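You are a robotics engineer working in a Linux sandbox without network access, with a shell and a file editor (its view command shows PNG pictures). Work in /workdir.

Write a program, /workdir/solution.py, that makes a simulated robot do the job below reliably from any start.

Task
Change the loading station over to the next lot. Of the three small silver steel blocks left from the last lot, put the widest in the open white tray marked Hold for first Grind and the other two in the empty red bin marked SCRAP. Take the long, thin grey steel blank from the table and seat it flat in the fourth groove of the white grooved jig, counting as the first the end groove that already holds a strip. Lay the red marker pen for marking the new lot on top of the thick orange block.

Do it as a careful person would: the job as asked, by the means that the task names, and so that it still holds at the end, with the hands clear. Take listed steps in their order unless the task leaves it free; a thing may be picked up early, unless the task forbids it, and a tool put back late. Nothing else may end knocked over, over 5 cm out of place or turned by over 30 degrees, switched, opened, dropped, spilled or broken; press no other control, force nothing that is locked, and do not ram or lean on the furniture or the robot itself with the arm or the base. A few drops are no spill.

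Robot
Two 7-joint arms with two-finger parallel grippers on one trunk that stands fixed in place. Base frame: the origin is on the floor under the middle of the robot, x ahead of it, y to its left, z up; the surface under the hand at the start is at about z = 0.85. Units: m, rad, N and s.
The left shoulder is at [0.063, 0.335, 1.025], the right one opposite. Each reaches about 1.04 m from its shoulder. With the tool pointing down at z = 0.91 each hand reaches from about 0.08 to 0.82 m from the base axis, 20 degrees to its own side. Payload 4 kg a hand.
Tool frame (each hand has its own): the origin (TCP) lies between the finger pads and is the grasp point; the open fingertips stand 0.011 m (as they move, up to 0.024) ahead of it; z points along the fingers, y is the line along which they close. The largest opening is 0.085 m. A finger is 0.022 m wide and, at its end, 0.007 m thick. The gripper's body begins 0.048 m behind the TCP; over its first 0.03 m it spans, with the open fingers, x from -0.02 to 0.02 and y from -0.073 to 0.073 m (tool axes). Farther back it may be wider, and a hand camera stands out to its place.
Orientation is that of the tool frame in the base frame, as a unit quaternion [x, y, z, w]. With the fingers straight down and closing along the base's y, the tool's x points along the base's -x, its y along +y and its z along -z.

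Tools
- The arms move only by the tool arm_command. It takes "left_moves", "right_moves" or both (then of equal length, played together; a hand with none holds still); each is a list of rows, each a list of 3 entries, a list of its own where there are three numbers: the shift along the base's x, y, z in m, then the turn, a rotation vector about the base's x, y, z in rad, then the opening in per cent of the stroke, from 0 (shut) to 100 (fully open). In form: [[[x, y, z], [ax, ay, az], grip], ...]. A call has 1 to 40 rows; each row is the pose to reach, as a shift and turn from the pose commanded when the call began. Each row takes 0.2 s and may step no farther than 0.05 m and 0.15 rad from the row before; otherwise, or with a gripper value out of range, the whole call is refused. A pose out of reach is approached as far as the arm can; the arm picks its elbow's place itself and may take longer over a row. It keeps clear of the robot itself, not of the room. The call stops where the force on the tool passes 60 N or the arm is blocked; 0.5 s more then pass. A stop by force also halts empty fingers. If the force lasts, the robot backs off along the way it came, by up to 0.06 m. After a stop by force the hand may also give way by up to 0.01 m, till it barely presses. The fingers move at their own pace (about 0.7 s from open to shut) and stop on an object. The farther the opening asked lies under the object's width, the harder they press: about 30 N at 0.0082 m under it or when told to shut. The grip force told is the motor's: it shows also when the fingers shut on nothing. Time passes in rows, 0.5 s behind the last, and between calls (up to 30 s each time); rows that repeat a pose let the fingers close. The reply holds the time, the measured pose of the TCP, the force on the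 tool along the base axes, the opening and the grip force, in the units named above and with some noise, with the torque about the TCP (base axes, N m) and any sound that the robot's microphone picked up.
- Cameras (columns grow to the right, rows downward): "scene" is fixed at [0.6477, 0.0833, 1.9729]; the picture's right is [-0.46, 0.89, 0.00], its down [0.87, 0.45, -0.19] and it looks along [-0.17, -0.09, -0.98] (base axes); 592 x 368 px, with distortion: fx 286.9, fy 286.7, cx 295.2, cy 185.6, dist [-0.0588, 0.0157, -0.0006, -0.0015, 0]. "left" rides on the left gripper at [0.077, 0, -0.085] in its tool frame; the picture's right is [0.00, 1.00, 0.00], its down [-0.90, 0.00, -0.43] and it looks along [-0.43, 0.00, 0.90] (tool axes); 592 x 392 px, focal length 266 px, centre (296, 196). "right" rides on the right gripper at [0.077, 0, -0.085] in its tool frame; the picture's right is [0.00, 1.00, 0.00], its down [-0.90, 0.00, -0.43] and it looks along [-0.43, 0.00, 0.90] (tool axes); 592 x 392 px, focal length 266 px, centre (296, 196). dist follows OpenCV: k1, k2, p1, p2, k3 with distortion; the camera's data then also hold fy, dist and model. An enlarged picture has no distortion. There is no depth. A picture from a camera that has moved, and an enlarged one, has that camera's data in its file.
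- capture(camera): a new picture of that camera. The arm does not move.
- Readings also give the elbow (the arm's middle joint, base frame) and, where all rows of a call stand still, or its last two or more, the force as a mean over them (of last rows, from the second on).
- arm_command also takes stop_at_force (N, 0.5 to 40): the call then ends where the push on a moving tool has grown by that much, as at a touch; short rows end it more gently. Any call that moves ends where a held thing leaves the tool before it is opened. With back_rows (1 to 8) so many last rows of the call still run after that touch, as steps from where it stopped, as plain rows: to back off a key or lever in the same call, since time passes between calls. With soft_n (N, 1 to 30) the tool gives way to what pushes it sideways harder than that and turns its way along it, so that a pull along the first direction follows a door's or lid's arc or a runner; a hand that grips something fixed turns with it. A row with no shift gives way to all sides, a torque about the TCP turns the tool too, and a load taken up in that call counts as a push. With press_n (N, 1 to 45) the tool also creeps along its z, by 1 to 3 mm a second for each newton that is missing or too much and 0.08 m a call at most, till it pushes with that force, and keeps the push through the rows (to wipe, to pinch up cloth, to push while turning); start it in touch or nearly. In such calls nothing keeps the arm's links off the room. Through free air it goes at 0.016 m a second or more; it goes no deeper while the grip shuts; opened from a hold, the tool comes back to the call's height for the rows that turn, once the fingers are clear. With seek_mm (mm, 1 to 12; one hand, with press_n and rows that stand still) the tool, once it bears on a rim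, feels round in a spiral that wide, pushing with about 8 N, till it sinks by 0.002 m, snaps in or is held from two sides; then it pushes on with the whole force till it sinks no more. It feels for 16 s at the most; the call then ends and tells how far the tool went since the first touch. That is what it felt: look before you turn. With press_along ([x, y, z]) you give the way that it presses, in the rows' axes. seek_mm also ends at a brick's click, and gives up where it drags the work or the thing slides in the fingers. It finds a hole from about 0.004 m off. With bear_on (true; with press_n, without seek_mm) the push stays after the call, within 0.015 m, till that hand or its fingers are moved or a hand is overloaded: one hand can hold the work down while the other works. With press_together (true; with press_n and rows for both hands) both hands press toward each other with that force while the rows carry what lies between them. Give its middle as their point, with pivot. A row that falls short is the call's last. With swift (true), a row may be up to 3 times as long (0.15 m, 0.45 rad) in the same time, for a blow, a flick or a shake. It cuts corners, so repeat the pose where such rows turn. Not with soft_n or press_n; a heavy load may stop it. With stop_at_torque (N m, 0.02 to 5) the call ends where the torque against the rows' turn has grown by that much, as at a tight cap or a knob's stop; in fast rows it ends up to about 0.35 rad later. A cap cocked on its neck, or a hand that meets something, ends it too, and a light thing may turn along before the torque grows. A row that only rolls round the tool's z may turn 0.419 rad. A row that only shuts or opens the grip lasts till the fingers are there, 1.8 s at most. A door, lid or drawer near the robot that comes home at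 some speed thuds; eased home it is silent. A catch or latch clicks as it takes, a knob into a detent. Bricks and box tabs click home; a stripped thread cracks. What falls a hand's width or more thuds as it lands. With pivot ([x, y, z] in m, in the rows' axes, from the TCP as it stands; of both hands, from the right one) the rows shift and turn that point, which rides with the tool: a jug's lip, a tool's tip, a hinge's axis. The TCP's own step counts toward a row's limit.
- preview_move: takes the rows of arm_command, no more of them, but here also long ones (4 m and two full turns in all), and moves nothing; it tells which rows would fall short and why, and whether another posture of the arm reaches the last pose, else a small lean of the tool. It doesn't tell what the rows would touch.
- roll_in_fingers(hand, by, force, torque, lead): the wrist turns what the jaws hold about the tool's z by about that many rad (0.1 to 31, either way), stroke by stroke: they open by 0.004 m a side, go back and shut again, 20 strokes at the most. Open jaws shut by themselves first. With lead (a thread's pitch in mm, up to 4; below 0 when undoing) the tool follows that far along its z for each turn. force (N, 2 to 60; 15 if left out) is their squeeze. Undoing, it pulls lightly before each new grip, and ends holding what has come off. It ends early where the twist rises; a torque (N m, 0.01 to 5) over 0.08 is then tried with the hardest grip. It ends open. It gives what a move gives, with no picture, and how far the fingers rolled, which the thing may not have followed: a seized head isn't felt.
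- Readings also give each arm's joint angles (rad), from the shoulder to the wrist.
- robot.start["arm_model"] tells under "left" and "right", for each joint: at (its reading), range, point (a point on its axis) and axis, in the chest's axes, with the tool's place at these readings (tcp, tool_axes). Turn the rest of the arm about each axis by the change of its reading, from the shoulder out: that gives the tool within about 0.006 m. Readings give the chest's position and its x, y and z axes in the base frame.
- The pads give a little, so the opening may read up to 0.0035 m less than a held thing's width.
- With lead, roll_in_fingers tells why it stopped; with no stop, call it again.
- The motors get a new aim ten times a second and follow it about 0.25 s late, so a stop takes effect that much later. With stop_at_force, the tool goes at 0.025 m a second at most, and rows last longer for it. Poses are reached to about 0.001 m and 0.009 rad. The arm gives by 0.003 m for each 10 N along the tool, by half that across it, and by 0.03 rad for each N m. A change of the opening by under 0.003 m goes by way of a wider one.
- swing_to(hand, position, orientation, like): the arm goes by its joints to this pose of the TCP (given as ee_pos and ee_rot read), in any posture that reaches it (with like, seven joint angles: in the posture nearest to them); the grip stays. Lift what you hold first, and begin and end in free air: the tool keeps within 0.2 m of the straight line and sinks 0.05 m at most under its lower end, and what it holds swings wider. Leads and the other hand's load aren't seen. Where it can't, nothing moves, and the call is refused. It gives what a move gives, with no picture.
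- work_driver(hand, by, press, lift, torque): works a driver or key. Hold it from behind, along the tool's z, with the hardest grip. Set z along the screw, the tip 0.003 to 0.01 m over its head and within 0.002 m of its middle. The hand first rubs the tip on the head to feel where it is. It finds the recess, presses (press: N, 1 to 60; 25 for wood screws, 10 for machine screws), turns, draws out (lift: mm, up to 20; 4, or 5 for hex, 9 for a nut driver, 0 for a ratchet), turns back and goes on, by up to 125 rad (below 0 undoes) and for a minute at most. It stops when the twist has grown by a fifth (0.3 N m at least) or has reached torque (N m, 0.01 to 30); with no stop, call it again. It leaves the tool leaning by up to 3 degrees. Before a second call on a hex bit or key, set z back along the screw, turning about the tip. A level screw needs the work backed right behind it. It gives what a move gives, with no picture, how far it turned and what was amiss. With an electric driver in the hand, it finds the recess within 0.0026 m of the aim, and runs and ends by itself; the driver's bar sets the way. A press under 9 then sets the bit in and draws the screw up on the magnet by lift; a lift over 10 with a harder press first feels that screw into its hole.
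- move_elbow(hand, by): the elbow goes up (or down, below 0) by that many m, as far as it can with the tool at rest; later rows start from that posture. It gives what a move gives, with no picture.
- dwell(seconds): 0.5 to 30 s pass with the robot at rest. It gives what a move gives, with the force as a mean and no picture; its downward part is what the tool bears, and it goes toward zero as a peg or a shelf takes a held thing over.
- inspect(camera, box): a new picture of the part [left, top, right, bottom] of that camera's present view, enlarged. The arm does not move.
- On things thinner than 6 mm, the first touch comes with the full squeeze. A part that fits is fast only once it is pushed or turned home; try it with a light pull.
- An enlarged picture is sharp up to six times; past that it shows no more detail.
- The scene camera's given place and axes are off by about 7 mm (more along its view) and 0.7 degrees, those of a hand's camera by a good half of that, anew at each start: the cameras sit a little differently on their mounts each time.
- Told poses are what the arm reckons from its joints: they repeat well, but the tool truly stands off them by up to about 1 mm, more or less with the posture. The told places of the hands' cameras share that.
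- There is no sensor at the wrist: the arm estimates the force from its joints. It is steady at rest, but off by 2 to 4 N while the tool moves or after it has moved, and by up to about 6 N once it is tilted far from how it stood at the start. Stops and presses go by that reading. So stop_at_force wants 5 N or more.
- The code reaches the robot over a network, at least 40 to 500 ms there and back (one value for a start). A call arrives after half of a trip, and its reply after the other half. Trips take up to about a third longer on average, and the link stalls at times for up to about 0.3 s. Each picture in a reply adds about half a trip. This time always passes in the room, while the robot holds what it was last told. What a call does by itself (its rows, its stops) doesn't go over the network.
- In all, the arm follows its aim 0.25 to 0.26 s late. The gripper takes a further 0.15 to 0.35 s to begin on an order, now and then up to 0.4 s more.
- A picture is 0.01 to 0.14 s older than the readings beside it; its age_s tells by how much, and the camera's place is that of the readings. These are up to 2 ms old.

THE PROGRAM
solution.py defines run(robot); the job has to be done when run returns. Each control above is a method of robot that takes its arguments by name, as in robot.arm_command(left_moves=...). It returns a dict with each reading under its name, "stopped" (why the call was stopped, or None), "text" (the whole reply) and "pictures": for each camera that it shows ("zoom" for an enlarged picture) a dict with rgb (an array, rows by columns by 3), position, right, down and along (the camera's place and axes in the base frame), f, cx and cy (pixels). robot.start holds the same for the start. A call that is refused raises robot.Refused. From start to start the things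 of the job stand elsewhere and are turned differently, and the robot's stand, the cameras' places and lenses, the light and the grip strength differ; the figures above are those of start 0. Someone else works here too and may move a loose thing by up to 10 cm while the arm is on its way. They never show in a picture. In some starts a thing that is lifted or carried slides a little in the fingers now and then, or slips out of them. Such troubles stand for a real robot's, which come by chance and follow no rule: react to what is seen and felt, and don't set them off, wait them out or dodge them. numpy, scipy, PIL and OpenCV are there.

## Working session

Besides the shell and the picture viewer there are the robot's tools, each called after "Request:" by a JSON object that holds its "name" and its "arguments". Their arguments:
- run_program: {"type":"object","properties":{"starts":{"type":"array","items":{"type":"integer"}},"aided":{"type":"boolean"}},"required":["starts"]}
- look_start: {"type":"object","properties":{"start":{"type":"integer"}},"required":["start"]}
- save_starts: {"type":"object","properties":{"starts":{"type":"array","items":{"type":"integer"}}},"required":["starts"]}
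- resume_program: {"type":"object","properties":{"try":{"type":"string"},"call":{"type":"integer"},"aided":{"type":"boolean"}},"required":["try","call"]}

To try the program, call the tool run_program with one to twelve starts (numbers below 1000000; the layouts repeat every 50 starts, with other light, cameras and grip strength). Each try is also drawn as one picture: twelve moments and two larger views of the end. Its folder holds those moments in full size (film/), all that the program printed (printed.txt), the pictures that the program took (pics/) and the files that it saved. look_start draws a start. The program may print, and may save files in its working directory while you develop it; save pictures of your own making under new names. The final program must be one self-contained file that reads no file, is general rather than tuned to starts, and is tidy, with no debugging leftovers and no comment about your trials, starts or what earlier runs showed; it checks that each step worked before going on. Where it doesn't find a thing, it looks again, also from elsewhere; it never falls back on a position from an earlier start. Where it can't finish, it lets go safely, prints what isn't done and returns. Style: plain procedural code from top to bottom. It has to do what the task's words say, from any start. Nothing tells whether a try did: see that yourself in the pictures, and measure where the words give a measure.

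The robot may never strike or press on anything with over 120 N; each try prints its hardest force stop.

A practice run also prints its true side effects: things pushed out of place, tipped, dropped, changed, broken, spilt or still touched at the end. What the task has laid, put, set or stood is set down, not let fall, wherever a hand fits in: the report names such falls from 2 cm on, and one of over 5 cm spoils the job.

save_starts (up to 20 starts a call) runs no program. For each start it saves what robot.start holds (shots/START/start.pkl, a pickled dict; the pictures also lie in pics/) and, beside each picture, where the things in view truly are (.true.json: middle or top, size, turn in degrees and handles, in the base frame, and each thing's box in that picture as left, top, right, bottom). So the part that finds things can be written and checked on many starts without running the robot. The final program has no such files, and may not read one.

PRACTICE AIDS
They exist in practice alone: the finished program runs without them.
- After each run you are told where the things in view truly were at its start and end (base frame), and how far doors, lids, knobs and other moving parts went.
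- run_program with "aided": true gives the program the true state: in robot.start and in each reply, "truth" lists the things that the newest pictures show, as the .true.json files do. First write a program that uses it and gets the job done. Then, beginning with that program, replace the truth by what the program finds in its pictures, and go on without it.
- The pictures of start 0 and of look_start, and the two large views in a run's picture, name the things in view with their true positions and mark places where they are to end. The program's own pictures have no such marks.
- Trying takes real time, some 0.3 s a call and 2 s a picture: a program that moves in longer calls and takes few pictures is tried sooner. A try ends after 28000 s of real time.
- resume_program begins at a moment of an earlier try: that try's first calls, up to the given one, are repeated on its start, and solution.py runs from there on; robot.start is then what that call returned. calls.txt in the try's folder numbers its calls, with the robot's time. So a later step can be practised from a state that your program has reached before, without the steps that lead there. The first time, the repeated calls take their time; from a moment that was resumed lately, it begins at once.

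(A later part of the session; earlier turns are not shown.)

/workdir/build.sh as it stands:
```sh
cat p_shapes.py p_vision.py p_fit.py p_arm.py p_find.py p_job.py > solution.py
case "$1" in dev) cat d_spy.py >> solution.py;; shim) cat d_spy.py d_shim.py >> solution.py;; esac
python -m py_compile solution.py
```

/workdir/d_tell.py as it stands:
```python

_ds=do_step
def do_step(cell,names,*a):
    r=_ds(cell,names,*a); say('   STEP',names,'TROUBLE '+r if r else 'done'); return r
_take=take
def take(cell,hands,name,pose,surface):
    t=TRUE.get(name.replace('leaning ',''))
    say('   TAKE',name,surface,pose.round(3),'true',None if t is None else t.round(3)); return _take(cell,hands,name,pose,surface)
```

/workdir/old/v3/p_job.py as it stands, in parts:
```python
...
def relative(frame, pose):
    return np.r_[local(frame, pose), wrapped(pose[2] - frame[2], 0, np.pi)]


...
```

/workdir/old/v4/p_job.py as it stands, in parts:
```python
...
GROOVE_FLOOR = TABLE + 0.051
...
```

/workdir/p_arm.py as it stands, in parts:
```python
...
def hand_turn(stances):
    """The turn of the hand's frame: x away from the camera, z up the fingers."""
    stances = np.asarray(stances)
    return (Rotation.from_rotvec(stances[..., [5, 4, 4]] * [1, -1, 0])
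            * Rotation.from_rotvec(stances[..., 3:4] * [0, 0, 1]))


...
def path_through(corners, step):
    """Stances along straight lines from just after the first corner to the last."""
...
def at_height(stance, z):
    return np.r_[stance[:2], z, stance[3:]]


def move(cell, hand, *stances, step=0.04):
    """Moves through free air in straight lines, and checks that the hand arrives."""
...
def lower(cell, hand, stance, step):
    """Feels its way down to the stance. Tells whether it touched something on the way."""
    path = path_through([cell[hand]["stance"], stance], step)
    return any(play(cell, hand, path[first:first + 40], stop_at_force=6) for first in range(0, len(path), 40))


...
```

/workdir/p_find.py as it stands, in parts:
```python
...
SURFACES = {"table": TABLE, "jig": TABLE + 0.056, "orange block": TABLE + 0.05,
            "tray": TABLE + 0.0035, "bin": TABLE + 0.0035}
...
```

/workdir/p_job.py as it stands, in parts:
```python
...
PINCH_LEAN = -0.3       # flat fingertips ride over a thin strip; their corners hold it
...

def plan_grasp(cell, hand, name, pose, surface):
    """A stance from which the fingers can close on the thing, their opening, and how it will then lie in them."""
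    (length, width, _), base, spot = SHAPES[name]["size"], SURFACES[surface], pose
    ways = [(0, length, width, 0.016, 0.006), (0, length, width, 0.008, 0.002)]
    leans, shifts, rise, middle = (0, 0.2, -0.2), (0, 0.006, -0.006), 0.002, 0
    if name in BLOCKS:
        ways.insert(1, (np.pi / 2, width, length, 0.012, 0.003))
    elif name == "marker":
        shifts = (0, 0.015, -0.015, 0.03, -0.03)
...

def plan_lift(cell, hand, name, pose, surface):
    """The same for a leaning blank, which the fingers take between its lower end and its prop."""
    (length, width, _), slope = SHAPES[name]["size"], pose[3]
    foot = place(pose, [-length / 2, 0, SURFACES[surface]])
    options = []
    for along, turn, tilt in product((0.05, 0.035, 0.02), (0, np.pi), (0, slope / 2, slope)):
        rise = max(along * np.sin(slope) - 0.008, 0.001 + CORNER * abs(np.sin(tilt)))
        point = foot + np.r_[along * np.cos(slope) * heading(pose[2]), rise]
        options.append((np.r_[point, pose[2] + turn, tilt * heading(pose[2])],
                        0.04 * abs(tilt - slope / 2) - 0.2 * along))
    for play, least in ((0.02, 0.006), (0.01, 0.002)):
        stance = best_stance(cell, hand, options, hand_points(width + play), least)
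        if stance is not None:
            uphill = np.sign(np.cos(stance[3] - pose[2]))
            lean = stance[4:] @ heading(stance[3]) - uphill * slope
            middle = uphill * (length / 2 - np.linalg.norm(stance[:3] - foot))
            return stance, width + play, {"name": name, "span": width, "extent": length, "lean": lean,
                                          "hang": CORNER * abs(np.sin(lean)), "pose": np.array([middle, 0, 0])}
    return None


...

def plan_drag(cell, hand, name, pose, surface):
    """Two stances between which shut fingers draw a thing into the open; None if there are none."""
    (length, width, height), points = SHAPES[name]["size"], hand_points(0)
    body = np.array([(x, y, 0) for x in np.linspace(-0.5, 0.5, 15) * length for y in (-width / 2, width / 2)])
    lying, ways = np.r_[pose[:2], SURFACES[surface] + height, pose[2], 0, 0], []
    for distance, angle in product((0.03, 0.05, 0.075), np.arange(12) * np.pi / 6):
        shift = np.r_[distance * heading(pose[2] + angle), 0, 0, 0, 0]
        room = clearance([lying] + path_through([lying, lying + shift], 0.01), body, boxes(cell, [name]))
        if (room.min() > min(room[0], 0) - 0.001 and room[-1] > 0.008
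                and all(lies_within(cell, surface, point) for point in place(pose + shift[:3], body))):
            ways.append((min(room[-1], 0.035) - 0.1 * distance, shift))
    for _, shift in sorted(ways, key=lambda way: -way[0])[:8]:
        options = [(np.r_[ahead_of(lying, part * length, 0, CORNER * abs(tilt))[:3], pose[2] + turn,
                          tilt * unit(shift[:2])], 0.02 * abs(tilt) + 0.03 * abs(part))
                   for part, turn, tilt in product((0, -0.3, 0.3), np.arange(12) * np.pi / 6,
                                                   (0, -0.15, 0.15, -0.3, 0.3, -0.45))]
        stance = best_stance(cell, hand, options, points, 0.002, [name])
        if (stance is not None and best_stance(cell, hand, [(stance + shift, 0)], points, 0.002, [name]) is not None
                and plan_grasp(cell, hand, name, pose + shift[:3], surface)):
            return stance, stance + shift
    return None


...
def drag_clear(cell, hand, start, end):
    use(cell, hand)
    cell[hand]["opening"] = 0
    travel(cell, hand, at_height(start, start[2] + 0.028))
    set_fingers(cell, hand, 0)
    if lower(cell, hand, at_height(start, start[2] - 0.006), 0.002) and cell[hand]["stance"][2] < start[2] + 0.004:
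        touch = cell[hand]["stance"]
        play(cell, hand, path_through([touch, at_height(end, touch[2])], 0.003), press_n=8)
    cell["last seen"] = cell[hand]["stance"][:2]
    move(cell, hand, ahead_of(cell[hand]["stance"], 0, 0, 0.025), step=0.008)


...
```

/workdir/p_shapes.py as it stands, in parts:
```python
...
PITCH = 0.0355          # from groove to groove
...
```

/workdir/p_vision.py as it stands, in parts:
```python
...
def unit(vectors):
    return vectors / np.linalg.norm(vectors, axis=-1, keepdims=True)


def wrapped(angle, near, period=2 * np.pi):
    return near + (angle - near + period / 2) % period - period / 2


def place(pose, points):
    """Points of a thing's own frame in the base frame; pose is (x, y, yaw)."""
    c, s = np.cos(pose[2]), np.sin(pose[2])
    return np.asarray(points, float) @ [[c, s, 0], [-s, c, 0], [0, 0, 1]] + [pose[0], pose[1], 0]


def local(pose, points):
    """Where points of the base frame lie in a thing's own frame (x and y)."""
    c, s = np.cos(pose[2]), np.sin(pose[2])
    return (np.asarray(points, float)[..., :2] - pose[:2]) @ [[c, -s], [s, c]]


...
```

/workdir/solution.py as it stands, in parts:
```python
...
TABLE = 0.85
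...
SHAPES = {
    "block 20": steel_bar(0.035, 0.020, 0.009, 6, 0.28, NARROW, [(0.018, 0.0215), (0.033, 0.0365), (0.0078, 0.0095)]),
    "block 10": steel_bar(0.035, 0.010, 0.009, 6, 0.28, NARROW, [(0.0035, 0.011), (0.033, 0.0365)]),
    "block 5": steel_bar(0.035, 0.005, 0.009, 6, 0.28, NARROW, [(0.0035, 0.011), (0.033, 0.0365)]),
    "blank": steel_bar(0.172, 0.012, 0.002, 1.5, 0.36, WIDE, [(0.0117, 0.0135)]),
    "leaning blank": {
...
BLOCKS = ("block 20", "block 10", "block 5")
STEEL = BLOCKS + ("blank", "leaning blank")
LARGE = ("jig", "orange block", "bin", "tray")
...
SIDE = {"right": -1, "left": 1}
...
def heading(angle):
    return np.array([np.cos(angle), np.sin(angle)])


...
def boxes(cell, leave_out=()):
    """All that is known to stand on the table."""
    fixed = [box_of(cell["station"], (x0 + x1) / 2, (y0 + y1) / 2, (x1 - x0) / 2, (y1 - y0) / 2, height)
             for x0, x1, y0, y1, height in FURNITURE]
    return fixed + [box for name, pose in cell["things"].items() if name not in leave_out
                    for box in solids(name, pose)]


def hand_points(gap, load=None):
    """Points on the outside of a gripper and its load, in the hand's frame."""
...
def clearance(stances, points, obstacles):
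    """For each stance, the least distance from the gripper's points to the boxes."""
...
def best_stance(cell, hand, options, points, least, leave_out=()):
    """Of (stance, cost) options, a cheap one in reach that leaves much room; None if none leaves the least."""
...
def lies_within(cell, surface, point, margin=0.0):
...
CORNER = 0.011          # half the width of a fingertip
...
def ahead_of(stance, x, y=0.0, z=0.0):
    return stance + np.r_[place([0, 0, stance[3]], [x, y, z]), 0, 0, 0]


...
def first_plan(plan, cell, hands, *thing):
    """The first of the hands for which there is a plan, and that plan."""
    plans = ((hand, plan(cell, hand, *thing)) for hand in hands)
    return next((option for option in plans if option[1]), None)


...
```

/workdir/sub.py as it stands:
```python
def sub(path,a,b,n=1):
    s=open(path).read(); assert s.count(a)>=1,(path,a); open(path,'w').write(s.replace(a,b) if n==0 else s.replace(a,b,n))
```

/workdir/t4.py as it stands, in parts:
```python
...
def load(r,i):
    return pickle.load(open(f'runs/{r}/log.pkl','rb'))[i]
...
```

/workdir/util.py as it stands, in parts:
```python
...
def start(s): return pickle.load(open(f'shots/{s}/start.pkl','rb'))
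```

```bash
cd /workdir; mkdir -p old/v8; cp p_*.py old/v8/; ./build.sh; cat > t22.py <<'EOF'
import numpy as np,time,sys,pickle
from solution import *
from multiprocessing import Pool
np.set_printoptions(linewidth=250,suppress=True,precision=3)
R=pickle.load(open('layouts.pkl','rb')); K=sorted(R)
def mk(T):
    jig=np.r_[T['jig'][:2],0]; th={k:T[k][:3].copy() for k in LARGE}; th['jig']=jig
    for k in ('block 20','block 10','block 5','blank','marker'):
        if k in T: th[k]=T[k][:3].copy()
    cell={'station':jig,'things':th,'put':[]}
    for h in SIDE: cell[h]={'stance':np.array([.38,SIDE[h]*.65,1.06,SIDE[h]*2,0,0]),'short of':[],'gap':.085}
    return cell
if __name__=='__main__':
    print(K)
    for k in K:
        cell=mk(R[k]); out=[]
        for name in ['block 20','block 10','block 5','blank','marker']:
            if name not in cell['things']: continue
            p=cell['things'][name]
            L,W,H=SHAPES[name]['size']; body=np.array([(x,y,0) for x in np.linspace(-.5,.5,25)*L for y in (-W/2,W/2)])
            room=clearance([np.r_[p[:2],TABLE+H,p[2],0,0]],body,boxes(cell,STEEL+('marker',)))[0]
            r=first_plan(plan_grasp,cell,SIDE,name,p,'table')
            out.append(f"{name[-2:]} {room*1000:4.0f} "+('NONE' if not r else f"o{r[1][1]*1000:.0f} l{r[1][2]['lean']:.1f}"))
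            cell['things'].pop(name)
        print(k,' | '.join(out))
EOF
python t22.py
```

```text
[0, 1, 2, 3, 4, 5, 6, 7, 8, 9, 10, 11, 12, 13, 14, 15, 16, 17, 18, 19, 20, 21, 22, 23, 24, 25, 26, 27, 28, 29, 30, 31, 32, 33, 34, 35, 36, 37, 38, 39]
0 20   46 o36 l0.0 | 10   81 o26 l0.0 |  5   84 o21 l0.0 | nk   77 o28 l-0.3 | er   26 o34 l-0.2
1 20   86 o36 l0.0 | 10   61 o26 l0.0 |  5   68 o21 l0.0 | nk  115 o28 l-0.3 | er   89 o34 l0.0
2 20  128 o36 l0.0 | 10   87 o26 l0.0 |  5   70 o21 l0.0 | nk   75 o28 l-0.3 | er   43 o34 l0.0
3 20   63 o36 l-0.2 | 10   14 o47 l-0.2 |  5   15 o21 l0.2 | nk   35 o28 l-0.3 | er   22 o34 l0.0
4 20   94 o36 l0.0 | 10   40 o26 l0.0 |  5   24 o21 l0.0 | nk  112 o28 l-0.3 | er   90 o34 l-0.2
5 20   54 o47 l-0.2 | 10   93 o26 l0.0 |  5   91 o21 l0.0 | nk  132 o28 l-0.3 | er   71 o34 l0.0
6 20   19 o47 l-0.2 | 10   38 o26 l0.0 |  5   47 o21 l0.0 | nk  108 o28 l-0.3 | er   41 o34 l0.0
7 20   73 o36 l0.0 | 10   76 o26 l0.0 |  5   49 o21 l0.0 | nk  134 o28 l-0.3 | er   71 o34 l0.0
8 20   98 o36 l-0.2 | 10  116 o26 l0.0 |  5   49 o21 l0.0 | nk   73 o28 l-0.3 | er   87 o34 l0.0
9 20   32 o36 l-0.2 | 10   73 o26 l0.0 |  5   27 o21 l0.0 | nk   43 o28 l-0.3 | er  137 o34 l0.0
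10 20  108 o36 l0.0 | 10   58 o26 l0.0 |  5   98 o21 l0.0 | nk   25 o20 l-0.3 | er   73 o34 l0.0
11 20   64 o36 l-0.2 | 10   62 o26 l0.0 |  5   87 o21 l0.0 | nk   18 o28 l-0.3 | er   78 o34 l0.0
12 20   62 o36 l-0.2 | 10   41 o26 l0.0 |  5   12 o21 l0.0 | nk  104 o28 l-0.3 | er  126 o34 l0.0
13 20   49 o36 l-0.2 | 10  106 o26 l0.0 |  5   60 o21 l0.0 | nk  177 o28 l-0.3 | er  100 o34 l0.0
14 20   31 o47 l-0.2 | 10   16 o26 l0.0 |  5   27 o47 l-0.2 | nk   87 o28 l-0.3 | er   57 o34 l0.0
15 20   70 o36 l0.0 | 10   26 o18 l0.0 |  5   37 o21 l0.0 | nk   53 o28 l-0.3 | er  125 o34 l0.0
16 20   76 o36 l-0.2 | 10   78 o26 l0.0 |  5   55 o21 l0.0 | nk  128 o28 l-0.3 | er   81 o34 l0.0
17 20   12 o47 l-0.2 | 10   99 o26 l0.0 |  5   55 o21 l0.0 | nk  115 o28 l-0.3 | er   63 o34 l0.0
18 20   79 o47 l-0.2 | 10   39 o26 l0.0 |  5   80 o21 l0.0 | nk  100 o28 l-0.3 | er   71 o34 l0.0
19 20   66 o36 l-0.2 | 10   66 o26 l0.0 |  5   41 o21 l0.0 | nk  106 o28 l-0.3 | er   98 o34 l0.0
20 20   96 o36 l0.0 | 10   63 o26 l0.0 |  5   56 o21 l0.0 | nk   72 o28 l-0.3 | er   29 o34 l0.0
21 20   61 o47 l-0.2 | 10   22 o26 l0.2 |  5   15 o21 l-0.2 | nk   28 o28 l-0.3 | er   56 o34 l0.0
22 20  110 o36 l0.0 | 10   34 o26 l0.0 |  5   90 o21 l0.0 | nk   88 o28 l-0.3 | er   31 o34 l0.0
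23 20   28 o47 l-0.2 | 10   55 o26 l0.0 |  5   84 o21 l0.0 | nk   37 o20 l-0.3 | er  111 o34 l0.0
24 20   31 o36 l0.0 | 10   82 o26 l0.2 |  5   22 o21 l-0.2 | nk   97 o28 l-0.3 | er   29 o34 l0.0
25 20   30 o36 l0.0 | 10   35 o47 l0.0 |  5   37 o21 l0.0 | nk   84 o28 l-0.3 | er   32 o34 l0.0
26 20   62 o36 l0.0 | 10  100 o26 l0.0 |  5   64 o21 l0.0 | nk   64 o28 l-0.3 | er   78 o34 l0.0
27 20   68 o36 l0.0 | 10   46 o26 l0.0 |  5   59 o21 l0.0 | nk   23 o28 l-0.3 | er  114 o34 l0.0
28 20   23 o47 l0.0 | 10   85 o47 l0.2 |  5   88 o21 l0.0 | nk   36 o28 l-0.3 | er   96 o34 l0.0
29 20   54 o36 l-0.2 | 10   95 o26 l0.0 |  5   89 o21 l0.0 | nk   62 o28 l-0.3 | er   74 o34 l0.0
30 20   65 o36 l-0.2 | 10   63 o26 l0.0 |  5   21 o21 l-0.2 | nk   35 o28 l-0.3 | er   64 o34 l0.0
31 20   56 o36 l-0.2 | 10   44 o26 l0.0 |  5   47 o21 l0.0 | nk  118 o28 l-0.3 | er   35 o34 l-0.2
32 20   64 o47 l-0.2 | 10   88 o26 l0.2 |  5   36 o21 l0.0 | nk   70 o28 l-0.3 | er  120 o34 l0.0
33 20   85 o36 l-0.2 | 10   89 o26 l0.2 |  5   67 o21 l0.0 | nk   28 o28 l-0.3 | er   99 o34 l0.0
34 20   80 o36 l0.0 | 10  102 o26 l0.0 |  5   29 o21 l0.2 | nk   72 o28 l-0.3 | er   91 o34 l-0.2
35 20   18 o36 l0.0 | 10   33 o26 l0.2 |  5   15 NONE | nk  105 o28 l-0.3 | er   49 o34 l-0.2
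36 20  117 o47 l-0.2 | 10   65 o26 l0.0 |  5  124 o21 l0.0 | nk   42 o20 l-0.3 | er   71 o34 l0.0
37 20   41 o36 l0.0 | 10   30 o26 l0.0 |  5   21 o21 l0.2 | nk   24 o28 l-0.3 | er  109 o34 l0.0
38 20  111 o36 l0.0 | 10   12 o47 l-0.2 |  5   17 o21 l-0.2 | nk   32 o28 l-0.3 | er   96 o34 l0.0
39 20   73 o36 l-0.2 | 10   75 o26 l0.0 |  5   19 o21 l0.0 | nk   60 o28 l-0.3 | er  125 o34 l0.0
```

```bash
cd /workdir; cat > t23.py <<'EOF'
import numpy as np,time,sys,pickle
from solution import *
from t22 import mk,R,K
from multiprocessing import Pool
def steep(cell,hand,name,pose,leans,askews,rolls):
    length,width,_=SHAPES[name]['size']
    for turn,extent,span,play in ((0,length,width,0.008),(np.pi/2,width,length,0.008)):
        options=[]
        for yaw,lean,askew,roll in product(pose[2]+turn+np.array([0,np.pi]),leans,askews,rolls):
            if abs(roll)*(span+play)>0.003: continue
            yaw=yaw+askew
            shift=np.sign(lean)*(CORNER*np.cos(lean)-0.003-0.3*extent)
            options.append((ahead_of(np.r_[pose[:2],TABLE,yaw,lean*heading(yaw)+roll*heading(yaw+np.pi/2)],shift,0,0.0015+CORNER*abs(np.sin(lean))+abs(roll)*(span+play+0.014)/2),0.02*abs(lean)))
        if options and best_stance(cell,hand,options,hand_points(span+play),0.002,[name]) is not None: return True
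    return False
def one(seed):
    rng=np.random.default_rng(seed); cell=mk(R[K[seed%len(K)]]); th=cell['things']
    order=['block 20','block 10','block 5']; name=order[rng.integers(3)]
    home=th[name]
    for k in order[:order.index(name)+1]: th.pop(k,None)
    L,W,H=SHAPES[name]['size']; body=np.array([(x,y,0) for x in np.linspace(-.5,.5,25)*L for y in (-W/2,W/2)])
    for k in range(3000):
        p=np.r_[home[:2]+rng.uniform(0,.1)*heading(rng.uniform(0,6.3)),rng.uniform(0,6.3)]
        room=clearance([np.r_[p[:2],TABLE+H,p[2],0,0]],body,boxes(cell))[0]
        if 0.001<room<0.025 and lies_within(cell,'table',p) and not lies_within(cell,'tray',p): break
    else: return None
    if first_plan(plan_grasp,cell,SIDE,name,p,'table'): return name,room,0
    S=(0.35,-0.35,0.5,-0.5)
    for i,a in enumerate([(S,(0,),(0,)),(S+(0.65,-0.65),(0,),(0,)),(S+(0.65,-0.65),(0,.15,-.15),(0,)),(S+(0.65,-0.65,0),(0,.15,-.15),(0,.15,-.15))]):
        if any(steep(cell,h,name,p,*a) for h in SIDE): return name,room,i+1
    return name,room,9
if __name__=='__main__':
    with Pool(2) as p: O=[o for o in p.map(one,range(int(sys.argv[1]))) if o]
    from collections import Counter
    for lo,hi in ((0,.006),(.006,.011),(.011,.018),(.018,.025)):
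        for n in BLOCKS: print(lo,hi,n,sorted(Counter(o[2] for o in O if lo<o[1]<=hi and o[0]==n).items()))
EOF
time python t23.py 1500
```

```text
0 0.006 block 20 [(0, 46), (1, 15), (2, 3), (3, 7), (9, 5)]
0 0.006 block 10 [(0, 47), (1, 14), (2, 2), (3, 7), (4, 8), (9, 19)]
0 0.006 block 5 [(0, 28), (1, 15), (2, 8), (3, 5), (4, 2), (9, 16)]
0.006 0.011 block 20 [(0, 64), (1, 12), (2, 2), (3, 6)]
0.006 0.011 block 10 [(0, 81), (1, 4), (2, 3), (3, 3), (4, 8), (9, 2)]
0.006 0.011 block 5 [(0, 75), (1, 15), (2, 3), (3, 3), (4, 14), (9, 18)]
0.011 0.018 block 20 [(0, 130), (1, 13), (9, 1)]
0.011 0.018 block 10 [(0, 117), (1, 6), (2, 7), (3, 3), (4, 1)]
0.011 0.018 block 5 [(0, 113), (1, 13), (2, 5), (3, 14)]
0.018 0.025 block 20 [(0, 186), (1, 7)]
0.018 0.025 block 10 [(0, 158), (1, 2)]
0.018 0.025 block 5 [(0, 159), (1, 5)]
real	0m40.204s
user	1m17.041s
sys	0m0.419s
```

```bash
cd /workdir; cat > /tmp/ed.py <<'EOF'
import sys; sys.path.insert(0,'/workdir')
from sub import sub
s=open('p_job.py').read()
a=s.index('def plan_grasp'); b=s.index('def plan_lift')
s=s[:a]+'''def steep_holds(extent):
    """How the low corners of the fingertips can take a block beside a wall, as (lean, shift, turn)."""
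    return [(side * lean, side * (CORNER * np.cos(lean) - 0.003 - 0.3 * extent), turn)
            for side, lean, turn in product((1, -1), (0.35, 0.5, 0.65), (0, 0.15, -0.15))]


def plan_grasp(cell, hand, name, pose, surface):
    """A stance from which the fingers can close on the thing, their opening, and how it will then lie in them."""
    (length, width, _), base, spot = SHAPES[name]["size"], SURFACES[surface], pose
    leans, shifts, rise, middle = (0, 0.2, -0.2), (0, 0.006, -0.006), 0.002, 0
    if name == "marker":
        shifts = (0, 0.015, -0.015, 0.03, -0.03)
    elif name == "blank":
        leans, shifts, rise, middle = (PINCH_LEAN,), (0, -0.02, 0.02, -0.04), 0, -0.003
        x, y, turn = relative(cell["things"]["jig"], pose)
        if surface == "jig" and abs(turn) < 0.45 and abs(x) < (0.07 if abs(turn) < 0.15 else 0.02):
            # The jig's cross channel leaves room for the fingertips.
            y -= x * np.tan(turn)
            if abs(wrapped(y, 0, PITCH)) + length / 2 * abs(turn) < 0.004:
                base, y = GROOVE_FLOOR, y - wrapped(y, 0, PITCH)
            spot, shifts = place(cell["things"]["jig"], [0, y, 0]), (0,)
    usual = [(lean, shift, 0) for shift in shifts for lean in leans]
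    ways = [(False, 0.016, 0.006, usual), (False, 0.008, 0.002, usual)]
    if name in BLOCKS:
        ways.insert(1, (True, 0.012, 0.003, usual))
        ways += [(False, 0.008, 0.002, steep_holds(length)), (True, 0.008, 0.002, steep_holds(width))]
    below = [surface] if surface in ("jig", "orange block") else []
    for by_ends, play, least, holds in ways:
        extent, span, z = (width, length, base) if by_ends else (length, width, base + rise)
        options = [(ahead_of(np.r_[spot[:2], z, yaw + turn, lean * heading(yaw + turn)], middle + shift, 0,
                             CORNER * abs(np.sin(lean))),
                    0.8 * abs(shift) + 0.04 * abs(lean) + 0.03 * abs(turn) + 0.2 * (spot[:2] - pose[:2]) @ heading(yaw))
                   for yaw in pose[2] + np.pi * (by_ends / 2 + np.arange(2)) for lean, shift, turn in holds]
        stance = best_stance(cell, hand, options, hand_points(span + play), least, [name, *below])
        if stance is not None:
            load = {"name": name, "span": span, "extent": extent, "hang": stance[2] - base,
                    "pose": np.r_[local(stance[[0, 1, 3]], pose)[0], 0, 0], "lean": stance[4:] @ heading(stance[3])}
            return stance, span + play, load
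    return None


'''+s[b:]
a=s.index('def plan_drag')
s=s[:a]+'''def touching(point, yaw, tilt):
    """The stance at which the lowest part of the shut fingertips is at the point."""
    stance = np.r_[point, yaw, tilt]
    corners = hand_turn(stance).apply([(x, y, 0) for x in (-CORNER, CORNER) for y in (-0.007, 0.007)])
    return stance - np.r_[corners[corners[:, 2] < corners[:, 2].min() + 0.0005].mean(0), 0, 0, 0]


'''+s[a:]
open('p_job.py','w').write(s)
sub('p_job.py','''        options = [(np.r_[ahead_of(lying, part * length, 0, CORNER * abs(tilt))[:3], pose[2] + turn,
                          tilt * unit(shift[:2])], 0.02 * abs(tilt) + 0.03 * abs(part))
                   for part, turn, tilt in product((0, -0.3, 0.3), np.arange(12) * np.pi / 6,
                                                   (0, -0.15, 0.15, -0.3, 0.3, -0.45))]
''','''        options = [(touching(ahead_of(lying, part * length)[:3], pose[2] + turn, tilt * unit(shift[:2])),
                    0.05 * abs(tilt) + 0.03 * abs(part))
                   for part, turn, tilt in product((0, -0.3, 0.3), np.arange(12) * np.pi / 6,
                                                   (0, -0.15, 0.15, -0.3, 0.3, -0.45, -0.6))]
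''')
sub('p_job.py','''    if lower(cell, hand, at_height(start, start[2] - 0.006), 0.002) and cell[hand]["stance"][2] < start[2] + 0.004:
        touch = cell[hand]["stance"]
        play(cell, hand, path_through([touch, at_height(end, touch[2])], 0.003), press_n=8)
    cell["last seen"] = cell[hand]["stance"][:2]
    move(cell, hand, ahead_of(cell[hand]["stance"], 0, 0, 0.025), step=0.008)
''','''    if lower(cell, hand, at_height(start, start[2] - 0.008), 0.002) and cell[hand]["stance"][2] < start[2] + 0.004:
        touch = cell[hand]["stance"]
        play(cell, hand, path_through([touch, at_height(end, touch[2])], 0.003), press_n=8, press_along=[0, 0, -1])
    cell["last seen"] = cell[hand]["stance"][:2]
    play(cell, hand, [ahead_of(cell[hand]["stance"], 0, 0, rise) for rise in (0.008, 0.016, 0.025)])
''')
EOF
python /tmp/ed.py; ./build.sh; awk 'length>120' p_*.py; python t22.py | tail -8; time python t21.py 400
```

```text
32 20   64 o47 l-0.2 | 10   88 o26 l0.2 |  5   36 o21 l0.0 | nk   70 o28 l-0.3 | er  120 o34 l0.0
33 20   85 o36 l-0.2 | 10   89 o26 l0.2 |  5   67 o21 l0.0 | nk   28 o28 l-0.3 | er   99 o34 l0.0
34 20   80 o28 l-0.5 | 10  102 o26 l0.0 |  5   29 o21 l0.2 | nk   72 o28 l-0.3 | er   91 o34 l-0.2
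35 20   18 o28 l-0.3 | 10   33 o26 l0.2 |  5   15 o13 l-0.3 | nk  105 o28 l-0.3 | er   49 o34 l-0.2
36 20  117 o47 l-0.2 | 10   65 o26 l0.0 |  5  124 o21 l0.0 | nk   42 o20 l-0.3 | er   71 o34 l0.0
37 20   41 o43 l-0.3 | 10   30 o26 l0.0 |  5   21 o21 l0.2 | nk   24 o28 l-0.3 | er  109 o34 l0.0
38 20  111 o28 l-0.5 | 10   12 o47 l-0.2 |  5   17 o21 l-0.2 | nk   32 o28 l-0.3 | er   96 o34 l0.0
39 20   73 o36 l-0.2 | 10   75 o26 l0.0 |  5   19 o21 l0.0 | nk   60 o28 l-0.3 | er  125 o34 l0.0
6 block 5 [ 0.486 -0.186  0.   ] [-0.109 -0.112  1.477] 0.0061 {}
[(('blank', 'drag'), 12), (('blank', 'grasp'), 73), (('block 10', 'drag'), 3), (('block 10', 'grasp'), 69), (('block 20', 'grasp'), 80), (('block 5', 'drag'), 3), (('block 5', 'grasp'), 82), (('block 5', 'none'), 1), (('marker', 'drag'), 4), (('marker', 'grasp'), 73)] 1.5437085628509521
real	0m11.715s
user	0m21.516s
sys	0m0.252s
```

```bash
cd /workdir; ./build.sh dev; cat d_tell.py >> solution.py
```

```text
(no output)
```

Request:
{"name": "run_program", "arguments": {"starts": [35,38,85,53], "aided": true}}

```text
start 35: the program ran to its end; ended at 355 s after 134 calls; force stops 0; side effects: none; picture: runs/044_start35/film.png
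truly, at the start (base frame, m): gauge block middle [0.41, -0.2, 0.854], turned 55.0 degrees; scrap bin middle [0.71, -0.261, 0.907], turned 0.0 degrees; gauge block middle [0.391, -0.333, 0.854], turned 121.0 degrees; gauge block middle [0.609, 0.161, 0.854], turned 32.0 degrees; parts tray middle [0.788, 0.224, 0.876], turned -121.0 degrees; steel blank middle [0.314, -0.022, 0.851], turned 98.0 degrees; fourth jig groove top [0.536, -0.186, 0.9], turned -90.0 degrees; marker pen middle [0.531, 0.145, 0.859], turned 67.0 degrees; stop block middle [0.559, -0.009, 0.875], turned -90.0 degrees; loading jig middle [0.536, -0.205, 0.878], turned -90.0 degrees; ground strip middle [0.536, -0.079, 0.902], turned 0.0 degrees; plastic guide middle [0.47, -0.493, 0.86], turned -91.0 degrees; plastic spacer middle [0.458, -0.511, 0.86], turned -91.0 degrees; plastic spacer middle [0.468, -0.519, 0.862], turned -94.0 degrees; plastic spacer middle [0.46, -0.519, 0.86], turned -91.0 degrees
truly, at the end (base frame, m): scrap bin middle [0.711, -0.261, 0.907], turned 0.0 degrees; gauge block middle [0.706, -0.261, 0.858], turned 1.0 degrees; gauge block middle [0.782, 0.227, 0.858], turned 148.0 degrees; parts tray middle [0.788, 0.224, 0.876], turned -121.0 degrees; steel blank middle [0.536, -0.186, 0.902], turned -179.0 degrees; fourth jig groove top [0.536, -0.186, 0.9], turned -90.0 degrees; marker pen middle [0.56, -0.002, 0.909], turned 0.0 degrees; stop block middle [0.559, -0.009, 0.875], turned -90.0 degrees; acrylic frame middle [0.468, -0.662, 0.854], turned -92.0 degrees; plastic guide middle [0.47, -0.595, 0.86], turned -92.0 degrees; plastic spacer middle [0.456, -0.534, 0.862], turned -94.0 degrees; plastic spacer middle [0.466, -0.542, 0.86], turned -91.0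 degrees; plastic spacer middle [0.457, -0.534, 0.86], turned -91.0 degrees; microfibre cloth middle [0.491, 0.569, 0.853], its own corners [[0.317, 0.73, 0.853], [0.332, 0.406, 0.854], [0.655, 0.415, 0.853], [0.64, 0.738, 0.855]], 100% lying open; plastic spacer middle [0.465, -0.527, 0.86], turned -91.0 degrees; plastic spacer middle [0.46, -0.519, 0.86], turned -91.0 degrees
truly, parts that move: line two start button slides from 0 (shut) to 4 (open) mm: -0 at the start, -0 to -0 on the way, -0 at the end; line two direction switch turns from -45 (shut) to 45 (open) degrees: 0 at the start, 0 to 0 on the way, 0 at the end

start 38: the program ran to its end; ended at 418 s after 179 calls; force stops 0; side effects: none; picture: runs/044_start38/film.png
truly, at the start (base frame, m): gauge block middle [0.403, -0.178, 0.854], turned 20.0 degrees; scrap bin middle [0.71, -0.211, 0.907], turned 0.0 degrees; gauge block middle [0.415, -0.24, 0.854], turned 107.0 degrees; gauge block middle [0.608, 0.267, 0.854], turned -122.0 degrees; parts tray middle [0.824, 0.282, 0.876], turned -90.0 degrees; steel blank middle [0.538, 0.127, 0.851], turned -174.0 degrees; fourth jig groove top [0.536, -0.136, 0.9], turned -90.0 degrees; marker pen middle [0.414, 0.213, 0.859], turned 155.0 degrees; stop block middle [0.559, 0.041, 0.875], turned -90.0 degrees; loading jig middle [0.536, -0.156, 0.878], turned -90.0 degrees; ground strip middle [0.536, -0.03, 0.902], turned 0.0 degrees
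truly, at the end (base frame, m): gauge block middle [0.723, -0.213, 0.858], turned 0.0 degrees; scrap bin middle [0.71, -0.211, 0.907], turned 0.0 degrees; gauge block middle [0.713, -0.173, 0.858], turned 95.0 degrees; gauge block middle [0.824, 0.283, 0.858], turned -1.0 degrees; parts tray middle [0.824, 0.282, 0.876], turned -90.0 degrees; steel blank middle [0.537, -0.136, 0.902], turned -180.0 degrees; fourth jig groove top [0.536, -0.136, 0.9], turned -90.0 degrees; marker pen middle [0.558, 0.051, 0.91], turned -180.0 degrees; stop block middle [0.559, 0.041, 0.875], turned -90.0 degrees; acrylic frame middle [0.468, -0.612, 0.854], turned -92.0 degrees; microfibre cloth middle [0.491, 0.619, 0.853], its own corners [[0.317, 0.78, 0.853], [0.332, 0.456, 0.854], [0.655, 0.465, 0.853], [0.64, 0.788, 0.855]], 100% lying open; plastic guide middle [0.47, -0.545, 0.86], turned -92.0 degrees; plastic spacer middle [0.466, -0.492, 0.86], turned -91.0 degrees; plastic spacer middle [0.456, -0.484, 0.862], turned -95.0 degrees; plastic spacer middle [0.457, -0.484, 0.86], turned -91.0 degrees; plastic spacer middle [0.465, -0.477, 0.86], turned -91.0 degrees
truly, parts that move: line two start button slides from 0 (shut) to 4 (open) mm: -0 at the start, -0 to -0 on the way, -0 at the end; line two direction switch turns from -45 (shut) to 45 (open) degrees: 0 at the start, 0 to 0 on the way, 0 at the end

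start 85: the program ran to its end; ended at 368 s after 136 calls; force stops 0; side effects: none; picture: runs/044_start85/film.png
truly, at the start (base frame, m): gauge block middle [0.41, -0.2, 0.854], turned 55.0 degrees; scrap bin middle [0.71, -0.261, 0.907], turned 0.0 degrees; gauge block middle [0.391, -0.333, 0.854], turned 121.0 degrees; gauge block middle [0.609, 0.161, 0.854], turned 32.0 degrees; parts tray middle [0.788, 0.224, 0.876], turned -121.0 degrees; steel blank middle [0.314, -0.022, 0.851], turned 98.0 degrees; fourth jig groove top [0.536, -0.186, 0.9], turned -90.0 degrees; marker pen middle [0.531, 0.145, 0.859], turned 67.0 degrees; stop block middle [0.559, -0.009, 0.875], turned -90.0 degrees; ground strip middle [0.536, -0.08, 0.902], turned 0.0 degrees; loading jig middle [0.536, -0.206, 0.878], turned -90.0 degrees
truly, at the end (base frame, m): gauge block middle [0.72, -0.222, 0.858], turned 0.0 degrees; scrap bin middle [0.71, -0.261, 0.907], turned 0.0 degrees; gauge block middle [0.717, -0.262, 0.858], turned 179.0 degrees; gauge block middle [0.786, 0.226, 0.858], turned 148.0 degrees; parts tray middle [0.788, 0.224, 0.876], turned -121.0 degrees; steel blank middle [0.537, -0.187, 0.902], turned -179.0 degrees; fourth jig groove top [0.536, -0.186, 0.9], turned -90.0 degrees; marker pen middle [0.556, -0.002, 0.909], turned 0.0 degrees; stop block middle [0.559, -0.009, 0.875], turned -90.0 degrees; acrylic frame middle [0.468, -0.662, 0.854], turned -92.0 degrees; plastic guide middle [0.47, -0.595, 0.86], turned -92.0 degrees; plastic spacer middle [0.456, -0.534, 0.862], turned -95.0 degrees; plastic spacer middle [0.466, -0.542, 0.86], turned -91.0 degrees; plastic spacer middle [0.457, -0.534, 0.86], turned -91.0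 degrees; microfibre cloth middle [0.491, 0.569, 0.853], its own corners [[0.317, 0.73, 0.853], [0.332, 0.406, 0.854], [0.655, 0.415, 0.853], [0.64, 0.738, 0.855]], 100% lying open; plastic spacer middle [0.465, -0.527, 0.86], turned -91.0 degrees
truly, parts that move: line two start button slides from 0 (shut) to 4 (open) mm: -0 at the start, -0 to -0 on the way, -0 at the end; line two direction switch turns from -45 (shut) to 45 (open) degrees: 0 at the start, 0 to 0 on the way, 0 at the end

start 53: the program ran to its end; ended at 347 s after 148 calls; force stops 0; side effects: none; picture: runs/044_start53/film.png
truly, at the start (base frame, m): gauge block middle [0.255, -0.103, 0.854], turned -29.0 degrees; scrap bin middle [0.596, -0.134, 0.907], turned -18.0 degrees; gauge block middle [0.307, -0.279, 0.854], turned 8.0 degrees; gauge block middle [0.437, 0.211, 0.854], turned -152.0 degrees; parts tray middle [0.674, 0.332, 0.876], turned -90.0 degrees; steel blank middle [0.243, 0.082, 0.851], turned 92.0 degrees; fourth jig groove top [0.386, -0.086, 0.9], turned -90.0 degrees; marker pen middle [0.346, 0.219, 0.859], turned 69.0 degrees; stop block middle [0.409, 0.091, 0.875], turned -90.0 degrees; loading jig middle [0.386, -0.106, 0.878], turned -90.0 degrees; ground strip middle [0.386, 0.02, 0.902], turned 0.0 degrees; line two start button middle [0.723, -0.132, 0.982], slid to -0.0 (shut 0.0, open 0.004); plastic guide middle [0.32, -0.393, 0.86], turned -91.0 degrees; plastic spacer middle [0.307, -0.411, 0.86], turned -91.0 degrees; plastic spacer middle [0.318, -0.419, 0.862], turned -95.0 degrees; plastic spacer middle [0.31, -0.419, 0.86], turned -91.0 degrees
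truly, at the end (base frame, m): gauge block middle [0.593, -0.137, 0.858], turned -18.0 degrees; scrap bin middle [0.596, -0.134, 0.907], turned -18.0 degrees; gauge block middle [0.584, -0.175, 0.858], turned -108.0 degrees; gauge block middle [0.673, 0.332, 0.858], turned -90.0 degrees; parts tray middle [0.674, 0.332, 0.876], turned -90.0 degrees; steel blank middle [0.387, -0.086, 0.902], turned 179.0 degrees; fourth jig groove top [0.386, -0.086, 0.9], turned -90.0 degrees; marker pen middle [0.407, 0.098, 0.909], turned 0.0 degrees; stop block middle [0.409, 0.091, 0.875], turned -90.0 degrees; microfibre cloth middle [0.341, 0.669, 0.853], its own corners [[0.167, 0.83, 0.853], [0.182, 0.506, 0.854], [0.505, 0.515, 0.853], [0.49, 0.838, 0.855]], 100% lying open; acrylic frame middle [0.318, -0.562, 0.854], turned -92.0 degrees; plastic guide middle [0.32, -0.495, 0.86], turned -92.0 degrees; parts tray middle [0.547, -0.746, 0.876], turned -92.0 degrees; plastic spacer middle [0.316, -0.442, 0.86], turned -91.0 degrees; plastic spacer middle [0.306, -0.434, 0.862], turned -95.0 degrees; plastic spacer middle [0.307, -0.434, 0.86], turned -91.0 degrees
truly, parts that move: line two start button slides from 0 (shut) to 4 (open) mm: -0 at the start, -0 to -0 on the way, -0 at the end; line one start button slides from 0 (shut) to 4 (open) mm: -0 at the start, -0 to -0 on the way, -0 at the end; line two direction switch turns from -45 (shut) to 45 (open) degrees: 0 at the start, 0 to 0 on the way, 0 at the end
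```

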